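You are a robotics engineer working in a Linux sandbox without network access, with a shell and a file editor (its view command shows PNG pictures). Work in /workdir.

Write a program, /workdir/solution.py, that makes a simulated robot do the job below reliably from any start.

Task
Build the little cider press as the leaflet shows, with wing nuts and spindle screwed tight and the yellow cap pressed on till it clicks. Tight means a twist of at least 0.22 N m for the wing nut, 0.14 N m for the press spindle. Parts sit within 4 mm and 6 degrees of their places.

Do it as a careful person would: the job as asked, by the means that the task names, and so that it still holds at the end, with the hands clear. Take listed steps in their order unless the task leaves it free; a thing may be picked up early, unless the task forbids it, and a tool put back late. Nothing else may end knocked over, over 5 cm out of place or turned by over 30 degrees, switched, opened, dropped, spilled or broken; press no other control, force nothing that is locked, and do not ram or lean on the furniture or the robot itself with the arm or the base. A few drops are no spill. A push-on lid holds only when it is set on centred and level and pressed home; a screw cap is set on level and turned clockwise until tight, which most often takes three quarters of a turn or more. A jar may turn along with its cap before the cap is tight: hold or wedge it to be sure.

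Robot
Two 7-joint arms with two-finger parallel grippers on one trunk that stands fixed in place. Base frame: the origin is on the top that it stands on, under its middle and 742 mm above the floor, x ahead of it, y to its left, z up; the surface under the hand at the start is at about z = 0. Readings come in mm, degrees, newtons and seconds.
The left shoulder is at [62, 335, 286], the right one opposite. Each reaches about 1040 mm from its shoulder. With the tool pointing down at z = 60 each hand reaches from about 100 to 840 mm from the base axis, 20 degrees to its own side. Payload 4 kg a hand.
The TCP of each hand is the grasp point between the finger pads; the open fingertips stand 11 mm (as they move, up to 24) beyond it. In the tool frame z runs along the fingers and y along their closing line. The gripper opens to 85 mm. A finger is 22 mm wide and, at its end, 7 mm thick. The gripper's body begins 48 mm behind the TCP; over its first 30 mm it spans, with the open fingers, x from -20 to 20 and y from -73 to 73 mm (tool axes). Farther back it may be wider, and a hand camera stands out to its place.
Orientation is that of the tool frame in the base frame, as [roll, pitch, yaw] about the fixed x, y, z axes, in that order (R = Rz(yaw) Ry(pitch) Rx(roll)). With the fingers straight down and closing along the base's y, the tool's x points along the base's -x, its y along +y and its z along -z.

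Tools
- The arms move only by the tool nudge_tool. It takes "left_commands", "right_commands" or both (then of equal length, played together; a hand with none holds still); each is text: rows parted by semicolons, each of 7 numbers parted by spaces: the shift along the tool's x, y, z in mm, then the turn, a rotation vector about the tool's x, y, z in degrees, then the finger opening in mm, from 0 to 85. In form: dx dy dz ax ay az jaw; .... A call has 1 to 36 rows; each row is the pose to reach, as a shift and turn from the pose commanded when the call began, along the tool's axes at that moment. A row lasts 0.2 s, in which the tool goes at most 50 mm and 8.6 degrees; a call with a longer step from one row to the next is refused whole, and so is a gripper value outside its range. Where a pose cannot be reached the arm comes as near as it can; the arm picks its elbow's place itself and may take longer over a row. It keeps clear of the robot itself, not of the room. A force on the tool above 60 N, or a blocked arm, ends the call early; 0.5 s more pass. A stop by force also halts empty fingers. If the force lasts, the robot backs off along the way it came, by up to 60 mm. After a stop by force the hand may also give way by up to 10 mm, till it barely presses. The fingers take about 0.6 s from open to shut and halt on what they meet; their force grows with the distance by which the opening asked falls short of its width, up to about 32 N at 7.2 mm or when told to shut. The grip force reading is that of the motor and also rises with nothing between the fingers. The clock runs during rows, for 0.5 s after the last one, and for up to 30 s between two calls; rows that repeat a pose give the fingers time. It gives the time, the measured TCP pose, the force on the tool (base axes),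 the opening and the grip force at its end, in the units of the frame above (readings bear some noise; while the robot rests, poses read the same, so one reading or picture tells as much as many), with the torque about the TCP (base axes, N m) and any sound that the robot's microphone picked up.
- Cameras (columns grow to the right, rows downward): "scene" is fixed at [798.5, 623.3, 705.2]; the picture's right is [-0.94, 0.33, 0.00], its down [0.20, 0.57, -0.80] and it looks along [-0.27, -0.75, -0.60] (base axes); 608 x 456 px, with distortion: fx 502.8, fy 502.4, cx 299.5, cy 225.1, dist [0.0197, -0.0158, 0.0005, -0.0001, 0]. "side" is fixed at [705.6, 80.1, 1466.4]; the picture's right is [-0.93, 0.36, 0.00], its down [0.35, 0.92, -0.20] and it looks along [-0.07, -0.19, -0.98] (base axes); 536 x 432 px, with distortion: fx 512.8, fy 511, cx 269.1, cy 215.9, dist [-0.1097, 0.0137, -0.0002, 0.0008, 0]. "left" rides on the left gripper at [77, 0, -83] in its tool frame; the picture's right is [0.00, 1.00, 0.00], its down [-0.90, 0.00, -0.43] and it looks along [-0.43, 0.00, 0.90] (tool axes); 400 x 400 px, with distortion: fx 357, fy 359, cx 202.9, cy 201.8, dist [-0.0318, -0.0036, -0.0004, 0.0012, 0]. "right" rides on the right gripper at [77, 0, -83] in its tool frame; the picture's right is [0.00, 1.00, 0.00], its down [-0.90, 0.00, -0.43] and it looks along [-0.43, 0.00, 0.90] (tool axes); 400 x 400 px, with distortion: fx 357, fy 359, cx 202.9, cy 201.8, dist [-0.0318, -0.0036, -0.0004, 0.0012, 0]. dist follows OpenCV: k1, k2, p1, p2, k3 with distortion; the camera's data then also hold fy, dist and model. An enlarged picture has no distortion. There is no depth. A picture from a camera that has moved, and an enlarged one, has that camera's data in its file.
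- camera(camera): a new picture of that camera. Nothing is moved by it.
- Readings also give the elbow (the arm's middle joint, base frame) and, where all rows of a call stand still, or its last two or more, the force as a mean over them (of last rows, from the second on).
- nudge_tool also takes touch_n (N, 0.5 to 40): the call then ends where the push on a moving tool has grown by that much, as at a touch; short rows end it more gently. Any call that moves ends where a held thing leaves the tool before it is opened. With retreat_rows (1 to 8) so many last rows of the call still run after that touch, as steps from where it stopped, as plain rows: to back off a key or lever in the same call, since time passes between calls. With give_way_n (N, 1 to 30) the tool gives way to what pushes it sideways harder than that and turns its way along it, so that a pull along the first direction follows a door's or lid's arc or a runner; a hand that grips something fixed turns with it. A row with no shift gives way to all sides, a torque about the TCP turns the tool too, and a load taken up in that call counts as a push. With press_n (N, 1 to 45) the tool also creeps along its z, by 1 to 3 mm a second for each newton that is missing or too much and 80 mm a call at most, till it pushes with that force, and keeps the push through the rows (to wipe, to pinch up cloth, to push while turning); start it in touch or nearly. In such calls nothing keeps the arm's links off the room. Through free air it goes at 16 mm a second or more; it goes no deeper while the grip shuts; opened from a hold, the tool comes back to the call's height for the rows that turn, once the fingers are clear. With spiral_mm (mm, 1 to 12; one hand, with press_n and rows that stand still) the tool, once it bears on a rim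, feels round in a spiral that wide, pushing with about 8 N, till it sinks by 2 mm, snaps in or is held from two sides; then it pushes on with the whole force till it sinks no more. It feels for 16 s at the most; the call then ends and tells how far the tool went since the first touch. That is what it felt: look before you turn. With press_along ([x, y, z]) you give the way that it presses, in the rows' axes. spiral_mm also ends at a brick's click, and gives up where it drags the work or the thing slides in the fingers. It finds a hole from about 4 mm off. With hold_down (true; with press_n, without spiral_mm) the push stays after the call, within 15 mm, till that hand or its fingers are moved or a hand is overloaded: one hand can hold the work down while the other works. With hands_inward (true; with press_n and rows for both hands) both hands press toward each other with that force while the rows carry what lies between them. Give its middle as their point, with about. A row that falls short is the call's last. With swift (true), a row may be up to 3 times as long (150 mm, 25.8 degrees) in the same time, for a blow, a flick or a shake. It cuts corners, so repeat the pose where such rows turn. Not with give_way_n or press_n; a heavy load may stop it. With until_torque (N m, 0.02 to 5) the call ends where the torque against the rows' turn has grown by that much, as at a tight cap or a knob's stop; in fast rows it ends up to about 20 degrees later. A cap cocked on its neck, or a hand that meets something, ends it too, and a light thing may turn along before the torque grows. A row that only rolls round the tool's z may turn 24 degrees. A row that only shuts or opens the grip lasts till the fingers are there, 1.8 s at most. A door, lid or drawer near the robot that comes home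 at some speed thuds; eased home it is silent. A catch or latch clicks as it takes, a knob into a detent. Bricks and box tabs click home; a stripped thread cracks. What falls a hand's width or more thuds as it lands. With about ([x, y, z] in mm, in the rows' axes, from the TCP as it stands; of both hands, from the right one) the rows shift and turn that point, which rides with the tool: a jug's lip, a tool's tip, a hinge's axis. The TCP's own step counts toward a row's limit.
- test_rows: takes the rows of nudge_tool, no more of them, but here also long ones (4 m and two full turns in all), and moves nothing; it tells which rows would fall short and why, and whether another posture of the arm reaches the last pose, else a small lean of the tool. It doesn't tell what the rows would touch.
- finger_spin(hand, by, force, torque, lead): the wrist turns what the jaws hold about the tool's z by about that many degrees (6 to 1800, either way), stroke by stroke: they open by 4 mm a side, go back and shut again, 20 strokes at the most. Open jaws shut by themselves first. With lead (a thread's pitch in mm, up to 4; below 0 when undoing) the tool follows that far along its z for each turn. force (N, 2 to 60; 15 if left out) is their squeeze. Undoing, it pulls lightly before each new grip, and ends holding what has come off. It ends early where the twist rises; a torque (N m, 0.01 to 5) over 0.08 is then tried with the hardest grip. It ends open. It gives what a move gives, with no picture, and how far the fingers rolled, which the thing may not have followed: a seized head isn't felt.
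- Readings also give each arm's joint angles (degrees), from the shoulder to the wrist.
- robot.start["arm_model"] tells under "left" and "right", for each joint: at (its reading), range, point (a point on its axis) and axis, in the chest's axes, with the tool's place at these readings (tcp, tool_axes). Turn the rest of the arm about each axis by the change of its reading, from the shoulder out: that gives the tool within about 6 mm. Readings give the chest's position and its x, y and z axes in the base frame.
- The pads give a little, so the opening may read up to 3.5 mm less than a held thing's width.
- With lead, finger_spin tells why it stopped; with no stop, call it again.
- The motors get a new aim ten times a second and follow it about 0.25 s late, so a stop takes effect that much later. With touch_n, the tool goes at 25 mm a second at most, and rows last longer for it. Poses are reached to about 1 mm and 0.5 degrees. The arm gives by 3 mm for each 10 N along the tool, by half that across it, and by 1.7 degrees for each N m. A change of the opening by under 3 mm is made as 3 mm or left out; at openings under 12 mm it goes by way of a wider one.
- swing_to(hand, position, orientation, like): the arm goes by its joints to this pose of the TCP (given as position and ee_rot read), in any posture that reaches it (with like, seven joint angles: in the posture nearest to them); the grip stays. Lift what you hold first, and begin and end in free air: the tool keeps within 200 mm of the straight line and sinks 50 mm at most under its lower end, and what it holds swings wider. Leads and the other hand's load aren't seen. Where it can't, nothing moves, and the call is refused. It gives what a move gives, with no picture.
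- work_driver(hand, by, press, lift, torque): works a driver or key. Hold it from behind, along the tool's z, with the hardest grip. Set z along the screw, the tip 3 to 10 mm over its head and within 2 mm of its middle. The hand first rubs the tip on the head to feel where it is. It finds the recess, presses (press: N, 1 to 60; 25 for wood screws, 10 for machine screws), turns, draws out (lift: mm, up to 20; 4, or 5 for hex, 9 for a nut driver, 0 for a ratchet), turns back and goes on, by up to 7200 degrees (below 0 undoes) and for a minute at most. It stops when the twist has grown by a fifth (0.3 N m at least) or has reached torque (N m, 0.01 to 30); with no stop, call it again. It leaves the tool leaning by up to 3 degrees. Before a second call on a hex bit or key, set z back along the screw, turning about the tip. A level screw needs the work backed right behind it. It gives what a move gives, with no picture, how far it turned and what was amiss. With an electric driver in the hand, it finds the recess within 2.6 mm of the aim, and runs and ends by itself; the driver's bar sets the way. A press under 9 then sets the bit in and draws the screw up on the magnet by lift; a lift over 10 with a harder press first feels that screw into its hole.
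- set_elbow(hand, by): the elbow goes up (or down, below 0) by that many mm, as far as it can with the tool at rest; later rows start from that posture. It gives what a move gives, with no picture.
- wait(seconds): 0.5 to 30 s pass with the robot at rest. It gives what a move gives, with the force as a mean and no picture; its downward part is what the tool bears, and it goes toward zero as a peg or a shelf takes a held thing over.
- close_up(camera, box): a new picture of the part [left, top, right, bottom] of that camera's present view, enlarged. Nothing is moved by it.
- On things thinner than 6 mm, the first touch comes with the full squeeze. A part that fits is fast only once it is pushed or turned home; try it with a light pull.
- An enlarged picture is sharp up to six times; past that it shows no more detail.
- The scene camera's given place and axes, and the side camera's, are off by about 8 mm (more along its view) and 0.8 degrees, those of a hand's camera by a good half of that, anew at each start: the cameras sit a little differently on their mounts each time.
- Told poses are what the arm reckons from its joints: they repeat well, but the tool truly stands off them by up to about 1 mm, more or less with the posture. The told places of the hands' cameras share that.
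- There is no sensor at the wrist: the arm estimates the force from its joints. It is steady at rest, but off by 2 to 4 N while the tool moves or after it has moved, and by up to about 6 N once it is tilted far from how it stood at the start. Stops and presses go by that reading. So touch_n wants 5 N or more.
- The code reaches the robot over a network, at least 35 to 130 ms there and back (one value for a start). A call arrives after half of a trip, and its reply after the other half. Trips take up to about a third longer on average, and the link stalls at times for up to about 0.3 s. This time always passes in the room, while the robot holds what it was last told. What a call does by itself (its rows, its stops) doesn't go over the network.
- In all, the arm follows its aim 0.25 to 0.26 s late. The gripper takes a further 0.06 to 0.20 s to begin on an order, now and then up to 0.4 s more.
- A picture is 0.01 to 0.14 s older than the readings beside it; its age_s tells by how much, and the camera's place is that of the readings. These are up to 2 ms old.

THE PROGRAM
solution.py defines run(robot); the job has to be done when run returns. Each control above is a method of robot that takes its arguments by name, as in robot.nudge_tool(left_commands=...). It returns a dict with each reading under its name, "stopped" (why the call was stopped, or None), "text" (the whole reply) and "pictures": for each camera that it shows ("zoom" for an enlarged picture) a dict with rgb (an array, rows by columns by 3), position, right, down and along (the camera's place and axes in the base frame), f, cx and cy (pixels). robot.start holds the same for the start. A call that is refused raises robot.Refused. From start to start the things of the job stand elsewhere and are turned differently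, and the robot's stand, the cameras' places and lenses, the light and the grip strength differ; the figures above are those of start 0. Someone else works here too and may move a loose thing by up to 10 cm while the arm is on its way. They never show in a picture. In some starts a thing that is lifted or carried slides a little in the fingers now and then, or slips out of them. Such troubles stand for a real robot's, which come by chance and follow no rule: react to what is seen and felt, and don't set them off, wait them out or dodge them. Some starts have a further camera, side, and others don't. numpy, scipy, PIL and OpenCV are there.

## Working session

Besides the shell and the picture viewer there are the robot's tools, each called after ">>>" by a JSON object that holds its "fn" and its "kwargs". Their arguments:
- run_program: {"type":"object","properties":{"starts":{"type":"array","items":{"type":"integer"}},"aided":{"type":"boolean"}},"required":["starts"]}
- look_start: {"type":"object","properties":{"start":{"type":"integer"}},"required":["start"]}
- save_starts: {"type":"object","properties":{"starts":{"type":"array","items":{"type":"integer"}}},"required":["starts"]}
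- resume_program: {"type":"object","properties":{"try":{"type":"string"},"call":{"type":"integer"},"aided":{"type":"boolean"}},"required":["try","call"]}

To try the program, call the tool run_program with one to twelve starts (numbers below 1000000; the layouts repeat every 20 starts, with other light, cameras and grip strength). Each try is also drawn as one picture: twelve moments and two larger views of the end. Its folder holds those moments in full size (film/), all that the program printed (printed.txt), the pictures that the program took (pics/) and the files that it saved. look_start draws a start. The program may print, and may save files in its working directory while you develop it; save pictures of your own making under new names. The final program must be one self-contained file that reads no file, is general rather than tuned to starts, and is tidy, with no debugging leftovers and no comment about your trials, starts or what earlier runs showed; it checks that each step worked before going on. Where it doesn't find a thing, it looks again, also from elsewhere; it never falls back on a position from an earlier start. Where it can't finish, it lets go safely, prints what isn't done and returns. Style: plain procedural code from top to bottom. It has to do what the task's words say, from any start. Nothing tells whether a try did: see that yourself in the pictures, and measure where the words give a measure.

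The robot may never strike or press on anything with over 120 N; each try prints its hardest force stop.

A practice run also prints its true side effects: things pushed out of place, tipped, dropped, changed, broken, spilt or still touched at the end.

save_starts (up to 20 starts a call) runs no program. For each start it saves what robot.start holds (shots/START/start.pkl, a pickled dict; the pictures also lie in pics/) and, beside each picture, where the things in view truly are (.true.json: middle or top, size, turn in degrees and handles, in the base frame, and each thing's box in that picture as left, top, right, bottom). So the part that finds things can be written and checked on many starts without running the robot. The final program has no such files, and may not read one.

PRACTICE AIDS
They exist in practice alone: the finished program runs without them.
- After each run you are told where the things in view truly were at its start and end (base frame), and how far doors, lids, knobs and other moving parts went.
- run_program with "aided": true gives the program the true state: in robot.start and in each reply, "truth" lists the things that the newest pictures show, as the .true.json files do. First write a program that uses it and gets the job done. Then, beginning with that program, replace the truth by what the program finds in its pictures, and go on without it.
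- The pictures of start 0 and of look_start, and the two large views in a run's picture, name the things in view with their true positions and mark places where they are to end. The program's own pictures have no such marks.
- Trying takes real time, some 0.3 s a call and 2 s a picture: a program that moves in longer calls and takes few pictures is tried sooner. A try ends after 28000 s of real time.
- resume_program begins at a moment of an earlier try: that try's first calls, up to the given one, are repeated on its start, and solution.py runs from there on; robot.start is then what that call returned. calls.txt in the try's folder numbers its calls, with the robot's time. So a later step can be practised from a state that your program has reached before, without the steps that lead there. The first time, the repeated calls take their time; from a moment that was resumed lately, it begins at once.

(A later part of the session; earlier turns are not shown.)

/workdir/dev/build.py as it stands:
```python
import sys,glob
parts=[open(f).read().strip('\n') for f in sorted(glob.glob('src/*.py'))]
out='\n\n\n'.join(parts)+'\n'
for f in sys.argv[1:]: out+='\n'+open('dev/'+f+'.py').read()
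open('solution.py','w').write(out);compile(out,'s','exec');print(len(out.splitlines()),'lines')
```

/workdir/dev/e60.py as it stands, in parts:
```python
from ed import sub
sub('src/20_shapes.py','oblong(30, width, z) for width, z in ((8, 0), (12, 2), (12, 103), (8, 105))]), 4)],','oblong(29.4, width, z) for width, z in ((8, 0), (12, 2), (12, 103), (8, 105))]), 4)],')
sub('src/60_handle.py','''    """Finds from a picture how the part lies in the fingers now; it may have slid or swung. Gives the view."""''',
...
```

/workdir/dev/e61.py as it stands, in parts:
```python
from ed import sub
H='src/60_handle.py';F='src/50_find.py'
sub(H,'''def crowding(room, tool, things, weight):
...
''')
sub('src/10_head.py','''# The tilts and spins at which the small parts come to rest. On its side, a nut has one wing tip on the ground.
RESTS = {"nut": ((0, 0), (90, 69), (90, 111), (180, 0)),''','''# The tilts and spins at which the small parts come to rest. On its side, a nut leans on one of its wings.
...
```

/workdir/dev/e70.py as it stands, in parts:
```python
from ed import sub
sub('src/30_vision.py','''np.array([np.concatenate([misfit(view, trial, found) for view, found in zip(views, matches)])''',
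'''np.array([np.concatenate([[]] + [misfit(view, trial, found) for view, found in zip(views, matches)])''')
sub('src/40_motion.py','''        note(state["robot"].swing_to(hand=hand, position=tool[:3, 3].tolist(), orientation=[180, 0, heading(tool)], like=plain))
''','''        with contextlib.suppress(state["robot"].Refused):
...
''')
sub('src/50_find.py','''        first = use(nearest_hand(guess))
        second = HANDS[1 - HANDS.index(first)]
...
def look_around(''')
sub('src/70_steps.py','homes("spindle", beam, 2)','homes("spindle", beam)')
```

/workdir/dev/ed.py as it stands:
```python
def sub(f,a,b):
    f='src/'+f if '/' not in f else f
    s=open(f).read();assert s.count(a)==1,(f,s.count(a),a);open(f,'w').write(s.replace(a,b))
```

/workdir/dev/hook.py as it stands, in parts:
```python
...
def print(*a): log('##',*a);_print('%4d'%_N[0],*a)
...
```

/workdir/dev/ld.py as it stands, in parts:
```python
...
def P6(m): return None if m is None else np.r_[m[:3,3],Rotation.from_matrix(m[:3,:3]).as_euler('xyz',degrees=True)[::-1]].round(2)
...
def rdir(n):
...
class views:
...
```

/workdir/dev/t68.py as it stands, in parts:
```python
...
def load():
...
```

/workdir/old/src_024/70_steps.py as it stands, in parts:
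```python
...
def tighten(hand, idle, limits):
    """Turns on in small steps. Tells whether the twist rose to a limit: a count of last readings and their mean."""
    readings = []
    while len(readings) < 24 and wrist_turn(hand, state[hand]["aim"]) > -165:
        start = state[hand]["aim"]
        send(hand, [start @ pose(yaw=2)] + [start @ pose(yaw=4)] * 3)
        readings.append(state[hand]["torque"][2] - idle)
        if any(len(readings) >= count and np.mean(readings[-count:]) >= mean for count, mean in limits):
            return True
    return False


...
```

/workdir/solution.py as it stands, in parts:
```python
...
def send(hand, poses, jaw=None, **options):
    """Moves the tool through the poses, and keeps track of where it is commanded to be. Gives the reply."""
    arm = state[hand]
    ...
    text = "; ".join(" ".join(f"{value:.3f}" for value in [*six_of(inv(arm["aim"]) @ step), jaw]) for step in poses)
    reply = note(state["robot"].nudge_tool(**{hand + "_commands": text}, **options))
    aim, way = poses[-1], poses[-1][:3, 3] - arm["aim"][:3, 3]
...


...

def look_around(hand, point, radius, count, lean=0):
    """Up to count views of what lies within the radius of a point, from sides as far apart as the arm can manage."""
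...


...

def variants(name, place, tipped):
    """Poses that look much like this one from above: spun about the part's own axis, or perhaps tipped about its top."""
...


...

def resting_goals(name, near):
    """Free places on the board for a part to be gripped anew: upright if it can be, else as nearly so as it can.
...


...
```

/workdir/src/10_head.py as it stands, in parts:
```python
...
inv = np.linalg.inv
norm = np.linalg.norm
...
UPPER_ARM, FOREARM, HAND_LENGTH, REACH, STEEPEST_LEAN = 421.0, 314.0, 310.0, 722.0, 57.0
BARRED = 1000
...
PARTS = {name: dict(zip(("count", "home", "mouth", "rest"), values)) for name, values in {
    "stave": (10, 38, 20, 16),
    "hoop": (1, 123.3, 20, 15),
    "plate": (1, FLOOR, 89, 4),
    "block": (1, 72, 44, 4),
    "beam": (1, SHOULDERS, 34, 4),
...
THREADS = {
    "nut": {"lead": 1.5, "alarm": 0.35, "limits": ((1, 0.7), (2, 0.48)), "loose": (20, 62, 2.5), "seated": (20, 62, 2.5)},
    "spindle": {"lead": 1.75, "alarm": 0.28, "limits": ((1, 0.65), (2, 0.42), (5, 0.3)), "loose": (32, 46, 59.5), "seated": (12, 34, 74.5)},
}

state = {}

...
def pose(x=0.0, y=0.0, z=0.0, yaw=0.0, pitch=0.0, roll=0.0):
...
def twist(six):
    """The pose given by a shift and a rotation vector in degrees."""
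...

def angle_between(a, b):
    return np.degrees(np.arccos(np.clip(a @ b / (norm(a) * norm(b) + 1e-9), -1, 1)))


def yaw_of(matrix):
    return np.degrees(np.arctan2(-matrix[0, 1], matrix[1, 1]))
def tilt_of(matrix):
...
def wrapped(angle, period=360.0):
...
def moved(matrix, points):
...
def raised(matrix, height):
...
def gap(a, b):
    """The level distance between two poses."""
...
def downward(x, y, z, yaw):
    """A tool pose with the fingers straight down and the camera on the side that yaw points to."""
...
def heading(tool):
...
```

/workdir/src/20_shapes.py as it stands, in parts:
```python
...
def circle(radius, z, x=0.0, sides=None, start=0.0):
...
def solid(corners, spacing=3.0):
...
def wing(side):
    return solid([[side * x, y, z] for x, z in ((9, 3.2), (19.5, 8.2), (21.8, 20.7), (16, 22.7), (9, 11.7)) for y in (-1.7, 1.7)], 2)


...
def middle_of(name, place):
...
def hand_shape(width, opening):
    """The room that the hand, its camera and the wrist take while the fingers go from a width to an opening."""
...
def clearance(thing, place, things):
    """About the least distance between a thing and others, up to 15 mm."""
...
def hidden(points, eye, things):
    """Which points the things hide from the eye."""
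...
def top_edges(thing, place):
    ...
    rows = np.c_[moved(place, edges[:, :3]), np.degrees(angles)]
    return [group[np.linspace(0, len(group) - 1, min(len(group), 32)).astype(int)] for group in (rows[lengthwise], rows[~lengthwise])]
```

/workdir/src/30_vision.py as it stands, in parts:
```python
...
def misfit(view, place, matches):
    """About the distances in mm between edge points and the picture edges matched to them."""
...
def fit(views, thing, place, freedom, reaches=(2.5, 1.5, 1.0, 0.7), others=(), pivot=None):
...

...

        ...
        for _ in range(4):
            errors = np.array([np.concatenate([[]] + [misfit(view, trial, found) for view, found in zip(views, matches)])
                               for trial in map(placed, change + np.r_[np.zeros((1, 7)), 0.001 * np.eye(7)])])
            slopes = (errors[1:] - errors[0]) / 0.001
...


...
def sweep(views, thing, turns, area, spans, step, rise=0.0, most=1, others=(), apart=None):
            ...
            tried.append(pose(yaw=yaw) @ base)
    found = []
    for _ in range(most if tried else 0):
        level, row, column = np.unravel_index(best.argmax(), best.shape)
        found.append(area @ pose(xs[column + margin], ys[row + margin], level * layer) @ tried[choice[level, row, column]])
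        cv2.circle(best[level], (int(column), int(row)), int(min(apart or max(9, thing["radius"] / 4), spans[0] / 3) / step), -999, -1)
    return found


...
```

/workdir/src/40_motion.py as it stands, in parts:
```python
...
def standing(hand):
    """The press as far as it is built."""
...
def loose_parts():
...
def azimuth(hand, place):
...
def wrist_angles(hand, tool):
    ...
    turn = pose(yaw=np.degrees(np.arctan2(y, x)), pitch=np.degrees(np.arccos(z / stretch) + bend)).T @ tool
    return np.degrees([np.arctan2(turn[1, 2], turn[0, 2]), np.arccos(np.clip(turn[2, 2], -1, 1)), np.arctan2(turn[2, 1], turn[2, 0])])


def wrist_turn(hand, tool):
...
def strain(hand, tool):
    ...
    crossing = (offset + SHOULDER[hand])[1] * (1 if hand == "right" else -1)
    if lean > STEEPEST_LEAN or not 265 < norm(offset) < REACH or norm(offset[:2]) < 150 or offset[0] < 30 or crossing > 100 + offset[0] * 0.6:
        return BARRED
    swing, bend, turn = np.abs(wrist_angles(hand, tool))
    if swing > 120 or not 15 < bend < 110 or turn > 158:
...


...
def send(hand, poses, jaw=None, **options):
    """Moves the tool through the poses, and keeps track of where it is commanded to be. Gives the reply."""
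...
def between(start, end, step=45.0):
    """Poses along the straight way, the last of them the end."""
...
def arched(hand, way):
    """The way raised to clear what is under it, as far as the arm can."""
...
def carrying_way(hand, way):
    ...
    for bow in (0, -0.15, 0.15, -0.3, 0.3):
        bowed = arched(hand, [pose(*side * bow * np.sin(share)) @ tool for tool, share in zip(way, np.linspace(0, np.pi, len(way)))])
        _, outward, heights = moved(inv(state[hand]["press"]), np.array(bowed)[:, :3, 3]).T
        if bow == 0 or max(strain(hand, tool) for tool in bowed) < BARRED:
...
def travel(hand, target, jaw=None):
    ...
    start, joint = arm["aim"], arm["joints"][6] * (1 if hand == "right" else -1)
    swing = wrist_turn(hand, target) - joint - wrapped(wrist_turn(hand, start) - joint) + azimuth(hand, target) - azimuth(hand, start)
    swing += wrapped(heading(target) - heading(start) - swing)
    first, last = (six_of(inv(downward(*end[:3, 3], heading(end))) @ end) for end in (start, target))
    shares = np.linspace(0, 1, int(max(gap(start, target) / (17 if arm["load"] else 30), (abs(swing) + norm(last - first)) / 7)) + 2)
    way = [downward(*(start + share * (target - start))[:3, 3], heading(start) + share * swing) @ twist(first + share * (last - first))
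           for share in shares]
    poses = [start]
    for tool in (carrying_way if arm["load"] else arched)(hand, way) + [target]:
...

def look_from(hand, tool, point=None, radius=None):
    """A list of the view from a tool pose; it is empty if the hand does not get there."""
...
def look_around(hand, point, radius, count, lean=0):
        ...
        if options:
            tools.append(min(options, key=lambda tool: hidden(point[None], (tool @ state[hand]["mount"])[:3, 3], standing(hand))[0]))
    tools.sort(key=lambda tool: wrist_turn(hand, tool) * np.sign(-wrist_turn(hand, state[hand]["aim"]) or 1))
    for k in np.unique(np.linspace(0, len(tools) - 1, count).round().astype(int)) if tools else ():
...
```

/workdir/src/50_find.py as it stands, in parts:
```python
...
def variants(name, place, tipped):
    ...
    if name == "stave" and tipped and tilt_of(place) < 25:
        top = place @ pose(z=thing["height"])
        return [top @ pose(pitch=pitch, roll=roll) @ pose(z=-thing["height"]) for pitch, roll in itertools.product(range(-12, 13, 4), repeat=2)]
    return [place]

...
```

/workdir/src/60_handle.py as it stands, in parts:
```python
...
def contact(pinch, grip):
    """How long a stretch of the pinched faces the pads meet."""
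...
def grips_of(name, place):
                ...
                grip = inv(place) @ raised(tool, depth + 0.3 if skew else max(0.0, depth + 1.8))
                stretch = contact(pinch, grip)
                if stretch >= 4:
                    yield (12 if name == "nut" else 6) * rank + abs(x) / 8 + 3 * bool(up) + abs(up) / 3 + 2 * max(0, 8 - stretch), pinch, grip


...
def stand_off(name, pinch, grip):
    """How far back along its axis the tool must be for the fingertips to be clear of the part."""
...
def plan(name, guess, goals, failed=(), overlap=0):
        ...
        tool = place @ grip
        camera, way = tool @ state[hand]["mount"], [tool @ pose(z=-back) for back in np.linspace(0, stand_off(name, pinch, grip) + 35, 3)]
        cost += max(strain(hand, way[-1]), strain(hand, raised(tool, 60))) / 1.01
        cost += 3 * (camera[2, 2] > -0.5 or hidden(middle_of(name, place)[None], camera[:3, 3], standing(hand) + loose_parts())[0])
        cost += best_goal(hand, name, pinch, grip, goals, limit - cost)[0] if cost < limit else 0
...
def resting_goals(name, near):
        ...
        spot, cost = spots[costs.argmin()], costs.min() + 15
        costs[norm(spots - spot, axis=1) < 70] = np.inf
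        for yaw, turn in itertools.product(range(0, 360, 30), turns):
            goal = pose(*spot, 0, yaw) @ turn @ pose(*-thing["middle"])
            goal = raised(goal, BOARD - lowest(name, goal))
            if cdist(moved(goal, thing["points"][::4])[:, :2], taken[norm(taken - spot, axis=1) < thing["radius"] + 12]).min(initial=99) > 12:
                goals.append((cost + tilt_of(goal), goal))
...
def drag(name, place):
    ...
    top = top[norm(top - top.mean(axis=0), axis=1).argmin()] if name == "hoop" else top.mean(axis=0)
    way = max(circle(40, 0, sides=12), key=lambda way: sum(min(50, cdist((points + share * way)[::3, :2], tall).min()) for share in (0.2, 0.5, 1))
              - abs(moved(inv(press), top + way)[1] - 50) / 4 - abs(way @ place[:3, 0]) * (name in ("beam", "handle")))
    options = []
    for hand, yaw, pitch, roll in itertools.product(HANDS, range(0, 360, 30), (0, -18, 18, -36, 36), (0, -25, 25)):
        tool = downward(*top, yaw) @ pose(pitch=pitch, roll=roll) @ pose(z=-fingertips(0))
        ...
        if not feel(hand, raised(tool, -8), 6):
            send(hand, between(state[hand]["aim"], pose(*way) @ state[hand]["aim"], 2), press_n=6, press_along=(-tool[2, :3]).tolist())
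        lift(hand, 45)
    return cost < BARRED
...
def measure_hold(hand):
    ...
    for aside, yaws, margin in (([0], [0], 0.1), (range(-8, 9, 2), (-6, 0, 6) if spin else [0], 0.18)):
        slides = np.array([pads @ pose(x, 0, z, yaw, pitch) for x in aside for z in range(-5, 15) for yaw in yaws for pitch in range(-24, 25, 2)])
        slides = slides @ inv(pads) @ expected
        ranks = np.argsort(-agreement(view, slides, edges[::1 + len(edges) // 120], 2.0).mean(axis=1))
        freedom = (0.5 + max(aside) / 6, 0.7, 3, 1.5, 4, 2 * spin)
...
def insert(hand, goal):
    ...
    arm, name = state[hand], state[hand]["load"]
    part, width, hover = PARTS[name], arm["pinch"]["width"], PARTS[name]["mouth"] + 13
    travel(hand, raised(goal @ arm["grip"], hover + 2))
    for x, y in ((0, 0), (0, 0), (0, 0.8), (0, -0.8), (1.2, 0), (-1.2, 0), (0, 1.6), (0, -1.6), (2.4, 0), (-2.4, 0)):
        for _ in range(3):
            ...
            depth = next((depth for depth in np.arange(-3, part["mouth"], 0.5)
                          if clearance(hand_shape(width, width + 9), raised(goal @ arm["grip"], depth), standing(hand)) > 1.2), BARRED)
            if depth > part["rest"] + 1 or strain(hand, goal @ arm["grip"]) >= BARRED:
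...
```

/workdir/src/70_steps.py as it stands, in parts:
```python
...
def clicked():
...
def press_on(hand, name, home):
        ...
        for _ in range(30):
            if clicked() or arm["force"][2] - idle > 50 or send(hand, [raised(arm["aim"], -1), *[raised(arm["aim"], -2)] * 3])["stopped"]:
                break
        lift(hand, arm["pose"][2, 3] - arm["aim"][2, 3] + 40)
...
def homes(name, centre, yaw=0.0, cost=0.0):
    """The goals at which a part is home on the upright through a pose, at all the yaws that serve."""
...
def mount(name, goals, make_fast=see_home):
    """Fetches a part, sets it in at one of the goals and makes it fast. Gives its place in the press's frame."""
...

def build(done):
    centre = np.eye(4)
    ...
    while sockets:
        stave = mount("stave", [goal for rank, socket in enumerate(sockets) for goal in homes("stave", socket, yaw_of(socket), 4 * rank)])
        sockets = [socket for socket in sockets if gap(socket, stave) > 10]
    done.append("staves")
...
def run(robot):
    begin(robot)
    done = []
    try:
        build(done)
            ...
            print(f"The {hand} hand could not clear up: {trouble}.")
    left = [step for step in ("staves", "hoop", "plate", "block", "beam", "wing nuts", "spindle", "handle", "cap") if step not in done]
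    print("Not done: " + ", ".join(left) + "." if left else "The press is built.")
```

```bash
cd /workdir && cat > dev/e71.py <<'E'
from ed import sub
sub('10_head.py','''    "nut": {"lead": 1.5, "alarm": 0.35, "limits": ((1, 0.7), (2, 0.48)), "loose": (20, 62, 2.5), "seated": (20, 62, 2.5)},
    "spindle": {"lead": 1.75, "alarm": 0.28, "limits": ((1, 0.65), (2, 0.42), (5, 0.3)), "loose": (32, 46, 59.5), "seated": (12, 34, 74.5)},
''','''    "nut": {"lead": 1.5, "alarm": 0.35, "limits": ((1, 0.7), (2, 0.48)),
            "loose": (20, 62, 2.5), "seated": (20, 62, 2.5)},
    "spindle": {"lead": 1.75, "alarm": 0.28, "limits": ((1, 0.65), (2, 0.42), (5, 0.3)),
                "loose": (32, 46, 59.5), "seated": (12, 34, 74.5)},
''')
sub('20_shapes.py','''    return solid([[side * x, y, z] for x, z in ((9, 3.2), (19.5, 8.2), (21.8, 20.7), (16, 22.7), (9, 11.7)) for y in (-1.7, 1.7)], 2)
''','''    profile = (9, 3.2), (19.5, 8.2), (21.8, 20.7), (16, 22.7), (9, 11.7)
    return solid([[side * x, y, z] for x, z in profile for y in (-1.7, 1.7)], 2)
''')
sub('20_shapes.py','''    return [group[np.linspace(0, len(group) - 1, min(len(group), 32)).astype(int)] for group in (rows[lengthwise], rows[~lengthwise])]
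''','''    groups = rows[lengthwise], rows[~lengthwise]
    return [group[np.linspace(0, len(group) - 1, min(len(group), 32)).astype(int)] for group in groups]
''')
sub('30_vision.py','''    found = []
    for _ in range(most if tried else 0):''','''    found, spacing = [], min(apart or max(9, thing["radius"] / 4), spans[0] / 3)
    for _ in range(most if tried else 0):''')
sub('30_vision.py','''int(min(apart or max(9, thing["radius"] / 4), spans[0] / 3) / step)''','int(spacing / step)')
sub('30_vision.py','misfit(view, trial, found)','misfit(view, nearby, found)')
sub('30_vision.py','for trial in map','for nearby in map')
sub('40_motion.py','''    return np.degrees([np.arctan2(turn[1, 2], turn[0, 2]), np.arccos(np.clip(turn[2, 2], -1, 1)), np.arctan2(turn[2, 1], turn[2, 0])])
''','''    return np.degrees(np.arctan2(turn[1, 2], turn[0, 2])), tilt_of(turn), np.degrees(np.arctan2(turn[2, 1], turn[2, 0]))
''')
sub('40_motion.py','''    if lean > STEEPEST_LEAN or not 265 < norm(offset) < REACH or norm(offset[:2]) < 150 or offset[0] < 30 or crossing > 100 + offset[0] * 0.6:
        return BARRED
''','''    cramped = norm(offset) < 265 or norm(offset[:2]) < 150 or offset[0] < 30 or crossing > 100 + offset[0] * 0.6
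    if cramped or norm(offset) > REACH or lean > STEEPEST_LEAN:
        return BARRED
''')
sub('40_motion.py','''        bowed = arched(hand, [pose(*side * bow * np.sin(share)) @ tool for tool, share in zip(way, np.linspace(0, np.pi, len(way)))])
''','''        bulge = bow * np.sin(np.linspace(0, np.pi, len(way)))
        bowed = arched(hand, [pose(*side * share) @ tool for tool, share in zip(way, bulge)])
''')
sub('40_motion.py','''    swing = wrist_turn(hand, target) - joint - wrapped(wrist_turn(hand, start) - joint) + azimuth(hand, target) - azimuth(hand, start)
''','''    swing = wrist_turn(hand, target) - joint - wrapped(wrist_turn(hand, start) - joint)
    swing += azimuth(hand, target) - azimuth(hand, start)
''')
sub('40_motion.py','''    shares = np.linspace(0, 1, int(max(gap(start, target) / (17 if arm["load"] else 30), (abs(swing) + norm(last - first)) / 7)) + 2)
    way = [downward(*(start + share * (target - start))[:3, 3], heading(start) + share * swing) @ twist(first + share * (last - first))
           for share in shares]
''','''    count = int(max(gap(start, target) / (17 if arm["load"] else 30), (abs(swing) + norm(last - first)) / 7)) + 2
    way = [downward(*(start + share * (target - start))[:3, 3], heading(start) + share * swing)
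           @ twist(first + share * (last - first)) for share in np.linspace(0, 1, count)]
''')
sub('40_motion.py','''            tools.append(min(options, key=lambda tool: hidden(point[None], (tool @ state[hand]["mount"])[:3, 3], standing(hand))[0]))
''','''            tools.append(min(options, key=lambda tool: is_screened(hand, tool, point, standing(hand))))
''')
sub('40_motion.py','''def look_from(''','''def is_screened(hand, tool, point, things):
    """Whether the things hide a point from the hand's camera at a tool pose."""
    return hidden(point[None], (tool @ state[hand]["mount"])[:3, 3], things)[0]


def look_from(''')
sub('50_find.py','''        top = place @ pose(z=thing["height"])
        return [top @ pose(pitch=pitch, roll=roll) @ pose(z=-thing["height"]) for pitch, roll in itertools.product(range(-12, 13, 4), repeat=2)]
''','''        top, angles = pose(z=thing["height"]), range(-12, 13, 4)
        return [place @ top @ pose(pitch=pitch, roll=roll) @ inv(top) for pitch in angles for roll in angles]
''')
sub('60_handle.py','''                stretch = contact(pinch, grip)
                if stretch >= 4:
                    yield (12 if name == "nut" else 6) * rank + abs(x) / 8 + 3 * bool(up) + abs(up) / 3 + 2 * max(0, 8 - stretch), pinch, grip
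''','''                cost = (12 if name == "nut" else 6) * rank + abs(x) / 8 + 3 * bool(up) + abs(up) / 3
                stretch = contact(pinch, grip)
                if stretch >= 4:
                    yield cost + 2 * max(0, 8 - stretch), pinch, grip
''')
sub('60_handle.py','''        camera, way = tool @ state[hand]["mount"], [tool @ pose(z=-back) for back in np.linspace(0, stand_off(name, pinch, grip) + 35, 3)]
''','''        way = [tool @ pose(z=-back) for back in np.linspace(0, stand_off(name, pinch, grip) + 35, 3)]
        grazing = (tool @ state[hand]["mount"])[2, 2] > -0.5
''')
sub('60_handle.py','''(camera[2, 2] > -0.5 or hidden(middle_of(name, place)[None], camera[:3, 3], standing(hand) + loose_parts())[0])''',
'''(grazing or is_screened(hand, tool, middle_of(name, place), standing(hand) + loose_parts()))''')
sub('60_handle.py','''        costs[norm(spots - spot, axis=1) < 70] = np.inf
''','''        costs[norm(spots - spot, axis=1) < 70] = np.inf
        nearby = taken[norm(taken - spot, axis=1) < thing["radius"] + 12]
''')
sub('60_handle.py','''taken[norm(taken - spot, axis=1) < thing["radius"] + 12]).min''','''nearby).min''')
sub('60_handle.py','''    way = max(circle(40, 0, sides=12), key=lambda way: sum(min(50, cdist((points + share * way)[::3, :2], tall).min()) for share in (0.2, 0.5, 1))
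              - abs(moved(inv(press), top + way)[1] - 50) / 4 - abs(way @ place[:3, 0]) * (name in ("beam", "handle")))
    options = []
''','''
    def merit(way):
        room = sum(min(50, cdist((points + share * way)[::3, :2], tall).min()) for share in (0.2, 0.5, 1))
        return room - abs(moved(inv(press), top + way)[1] - 50) / 4 - abs(way @ place[:3, 0]) * (name in ("beam", "handle"))

    way, options = max(circle(40, 0, sides=12), key=merit), []
''')
sub('60_handle.py','''            send(hand, between(state[hand]["aim"], pose(*way) @ state[hand]["aim"], 2), press_n=6, press_along=(-tool[2, :3]).tolist())
''','''            start = state[hand]["aim"]
            send(hand, between(start, pose(*way) @ start, 2), press_n=6, press_along=(-tool[2, :3]).tolist())
''')
sub('60_handle.py','''        slides = np.array([pads @ pose(x, 0, z, yaw, pitch) for x in aside for z in range(-5, 15) for yaw in yaws for pitch in range(-24, 25, 2)])
        slides = slides @ inv(pads) @ expected
''','''        changes = itertools.product(aside, [0], range(-5, 15), yaws, range(-24, 25, 2))
        slides = pads @ np.array([pose(*change) for change in changes]) @ inv(pads) @ expected
''')
sub('60_handle.py','''    part, width, hover = PARTS[name], arm["pinch"]["width"], PARTS[name]["mouth"] + 13
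''','''    part, width, hover = PARTS[name], arm["pinch"]["width"], PARTS[name]["mouth"] + 13
    room = hand_shape(width, width + 9)
''')
sub('60_handle.py','if clearance(hand_shape(width, width + 9), raised','if clearance(room, raised')
sub('70_steps.py','''            if clicked() or arm["force"][2] - idle > 50 or send(hand, [raised(arm["aim"], -1), *[raised(arm["aim"], -2)] * 3])["stopped"]:
''','''            push = [raised(arm["aim"], -depth) for depth in (1, 2, 2, 2)]
            if clicked() or arm["force"][2] - idle > 50 or send(hand, push)["stopped"]:
''')
sub('70_steps.py','''        stave = mount("stave", [goal for rank, socket in enumerate(sockets) for goal in homes("stave", socket, yaw_of(socket), 4 * rank)])
''','''        goals = [goal for rank, socket in enumerate(sockets) for goal in homes("stave", socket, yaw_of(socket), 4 * rank)]
        stave = mount("stave", goals)
''')
# what is done follows from what is built
s=open('src/70_steps.py').read()
import re
s=re.sub(r'    done.append\(.*\)\n','',s)
s=s.replace('def build(done):','def build():').replace('    done = []\n','').replace('build(done)','build()')
a=s.index('    left = [step for')
s=s[:a]+'''    built = [name for name, _ in state["built"]]
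    undone = [f"{name} ({built.count(name)} of {part['count']} mounted)"
              for name, part in PARTS.items() if built.count(name) < part["count"]]
    print("Not done: " + ", ".join(undone) + "." if undone else "The press is built.")
'''
open('src/70_steps.py','w').write(s)
E
PYTHONPATH=dev python3 dev/e71.py && python3 dev/build.py && awk 'length>132' solution.py | wc -l && sed -n '/^def build/,$p' solution.py && cat dev/t60.py | head -40
```

```text
1677 lines
0
def build():
    centre = np.eye(4)
    find_press()
    survey()
    sockets = [pose(yaw=yaw) @ pose(STAVE_RADIUS, yaw=90) for yaw in (180, 216, 252, 144, 288, 108, 324, 0, 72, 36)]
    while sockets:
        goals = [goal for rank, socket in enumerate(sockets) for goal in homes("stave", socket, yaw_of(socket), 4 * rank)]
        stave = mount("stave", goals)
        sockets = [socket for socket in sockets if gap(socket, stave) > 10]
    mount("hoop", homes("hoop", centre))
    plate = mount("plate", homes("plate", centre))
    mount("block", homes("block", plate))
    beam = mount("beam", homes("beam", centre))
    for post in (pose(-POST_RADIUS), pose(POST_RADIUS)):
        mount("nut", homes("nut", post), screw_down)
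    spindle = mount("spindle", homes("spindle", beam), screw_down)
    mount("handle", homes("handle", spindle, wrapped(yaw_of(spindle), 90)))
    mount("cap", homes("cap", spindle), press_on)


def run(robot):
    begin(robot)
    try:
        build()
    except (Failure, robot.Refused) as trouble:
        print(f"Stopped: {trouble}.")
    for step, hand in itertools.product((set_down, park), HANDS):
        try:
            step(hand)
        except (Trouble, robot.Refused) as trouble:
            print(f"The {hand} hand could not clear up: {trouble}.")
    built = [name for name, _ in state["built"]]
    undone = [f"{name} ({built.count(name)} of {part['count']} mounted)"
              for name, part in PARTS.items() if built.count(name) < part["count"]]
    print("Not done: " + ", ".join(undone) + "." if undone else "The press is built.")
import glob,re,numpy as np
num=lambda s:[float(x) for x in re.findall(r'-?\d+\.?\d*',s)]
for d in sorted(glob.glob('runs/02[4-9]_*')):
    L=open(d+'/log.txt').read().split('\n')
    for i,l in enumerate(L):
        m=re.search(r'measure_hold \w+ stave w (\S+) d \[(.*?)\] free \[(.*?)\] v\[(\d+)\] q(.*)',l)
        if m:
            a=num(m[2])
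            if a[0]**2+a[2]**2>6:
                out=[]
                for k in L[i+1:i+8]:
                    if 'feel<insert' in k: out.append('feel ez %.1f %s'%(num(re.search(r' e \[(.*?)\]',k)[1])[2],'touch' if 'touch' in k else ''))
                    elif 'let_go' in k and 'press frame' in k: out.append('LET z %.1f'%num(k.split('frame')[1])[2])
                    elif 'measure_hold' in k: out.append('again %s'%(num(re.search(r' d \[(.*?)\]',k)[1])[0:3:2] if ' d [' in k else 'X'))
                    elif 'locate' in k: out.append('None' if 'None' in k else 'ok');break
                print(d[6:].replace('_start','_'),'v'+m[4],a[0],a[2],a[4],'q',m[5][:14],'|',' ; '.join(out))
```

```bash
cd /workdir && cat > dev/names.py <<'E'
import symtable,builtins,ast,sys
src=open('solution.py').read();top=symtable.symtable(src,'s','exec')
G={s.get_name() for s in top.get_symbols() if s.is_assigned() or s.is_imported()};used=set()
def walk(t):
    for s in t.get_symbols():
        if s.is_referenced() and (s.is_global() or t is top):
            used.add(s.get_name())
            if s.get_name() not in G and not hasattr(builtins,s.get_name()): print('UNDEFINED',t.get_name(),s.get_name())
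    if t is not top:
        inner=set()
        def free(x):
            for c in x.get_children(): inner.update(s.get_name() for s in c.get_symbols() if s.is_free());free(c)
        free(t)
        for s in t.get_symbols():
            if s.is_local() and not s.is_referenced() and s.get_name() not in inner and s.get_name()!='_' and not s.get_name().startswith('.'): print('unused local',t.get_name(),s.get_name())
    for c in t.get_children(): walk(c)
walk(top);print('unused globals',G-used)
E
python3 dev/names.py
cat > dev/t69.py <<'E'
# old vs new source on the same inputs
import glob,pickle,sys,numpy as np,time
import ld
def env(d):
    g={};exec('\n'.join(open(f).read() for f in sorted(glob.glob(d+'/*.py'))),g);return g
O,N=env(sys.argv[1]),env('src')
rng=np.random.default_rng(0);pose=N['pose']
for _ in range(3000):
    T=N['downward'](rng.uniform(100,800),rng.uniform(-600,600),rng.uniform(20,400),rng.uniform(0,360))@pose(pitch=rng.uniform(-60,60),roll=rng.uniform(-20,20))
    for h in('left','right'): assert abs(O['strain'](h,T)-N['strain'](h,T))<1e-6
class Fake:
    Refused=RuntimeError
    def __init__(s,g): s.g=g;s.rows=[]
    def nudge_tool(s,**k):
        h=[x for x in('left','right') if x+'_commands' in k][0];s.rows.append(repr(k));a=s.g['state'][h]
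        r=[float(v) for v in k[h+'_commands'].split(';')[-1].split()]
        a['pose']=a['aim']@s.g['twist'](np.array(r[:6]));a['joints']=[0,20,0,70,0,90,s.g['wrist_turn'](h,a['pose'])*(1 if h=='right' else -1)];return {'stopped':'touch' if 'touch_n' in k else None}
    def wait(s,**k): return {}
    def swing_to(s,**k): return {}
d=ld.rdir('30_64');V=ld.views('30_64');out=[]
for g in(O,N):
    S=g['state'];S.update(pickle.load(open(d+'/state_674.pkl','rb')));S['robot']=F=Fake(g);P=S['left']['press'];res=[]
    res.append(g['drag']('cap',P@pose(150,100,12)));res.append(g['drag']('handle',P@pose(-150,120,12,40)))
    res+=g['variants']('stave',P@pose(200,100,12,10,5),True)
    res+=[x[1] for x in g['resting_goals']('nut',P@pose(150,100,12))[::50]]
    g['look']=lambda *a:V[113]
    res.append(len(g['look_around']('left',P[:3,3]+[0,0,100],100,3)))
    a=S['left'];grip=pose(0,0,82.9,30,0,180);a.update(load='spindle',pinch=g['PINCHES']['spindle'][0],grip=pose(2,0,6)@grip,width=31.6,pose=V[113]['tool'],aim=V[113]['tool'])
    g['measure_hold']('left');res.append(a['grip']);print(ld.P6(a['grip']))
    g['travel']('left',P@pose(-200,100,12)@grip)
    res+=g['spot'](V[17:25],'block',P@pose(y=60),(480,210))
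    out.append((res,F.rows))
print(len(out[0][0]),len(out[0][1]),all(np.allclose(a,b) for a,b in zip(out[0][0],out[1][0])),[a.replace('-0.000','0.000') for a in out[0][1]]==[a.replace('-0.000','0.000') for a in out[1][1]])
E
timeout 500 python3 dev/t69.py old/src_030; timeout 300 python3 dev/t66.py 30_56 30_58 | cut -c1-200
```

```text
unused local outline spacing
unused local oblong length
unused local oblong width
unused local oblong z
unused local oblong x
unused local oblong y
unused local turned x
unused local wing side
unused local edge_matches grid
unused local fit matches
unused local fit nearby
unused local resting_turns heights
unused local standing hand
unused local carrying_way side
unused local look_around things
unused local errors mount
unused local errors place
unused local variants level
unused local variants top
unused local contact across
unused local resting_goals spins
unused local resting_place tried
unused local locate yaw
unused local roll start
unused local screw_down width
unused local screw_down hold
unused local homes centre
unused local homes yaw
unused local homes cost
unused local build stave
unused local run built
unused globals {'angle_between', 'POST_TOP', 'run'}
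[  1.52   0.76  84.62  29.     0.5  179.64]
[  1.52   0.76  84.62  29.     0.5  179.64]
69 11 True True
30_56 l30/46:0 r30/46:0 l30/46:0 r30/46:0 l30/46:0 r30/46:0 r30/46:0 r30/46:0 r30/46:16 r30/46:0
30_56 hoop same 1s
30_56 plate same 0s
30_56 block same 0s
30_56 beam same 0s
30_56 nut same 0s
30_56 nut same 0s
30_56 spindle same 0s
30_56 handle same 0s
30_56 cap same 0s
30_58 r30/46:0 r30/46:0 r30/46:0 r30/46:0 r30/46:0 r30/46:0 r30/46:0 r30/46:0 r30/46:0 r30/46:0
30_58 hoop same 1s
30_58 plate same 0s
30_58 block same 0s
30_58 beam same 0s
30_58 nut same 0s
30_58 nut same 0s
30_58 spindle same 0s
30_58 handle same 0s
30_58 cap same 0s
```

```bash
cd /workdir && grep -n "angle_between\|POST_TOP" src/*.py dev/hook.py dev/drop2.py | cut -c1-140; PYTHONPATH=dev python3 - <<'E'
from ed import sub
sub('10_head.py','''def angle_between(a, b):
    return np.degrees(np.arccos(np.clip(a @ b / (norm(a) * norm(b) + 1e-9), -1, 1)))


''','')
E
python3 dev/build.py && python3 -c "import solution; print('ok')" && rm -rf __pycache__ && cp -r src old/src_031 && cp solution.py old/clean_031.py
```

```text
src/10_head.py:29:BOARD, FLOOR, SHOULDERS, BEAM_TOP, POST_TOP, LEAFLET_TOP = 12.0, 58.0, 170.0, 190.0, 204.0, 285.0
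src/10_head.py:108:def angle_between(a, b):
src/20_shapes.py:76:                     for profile in (((8, 27), (8, SHOULDERS)), ((5, SHOULDERS), (5, POST_TOP)))]),
1673 lines
ok
```

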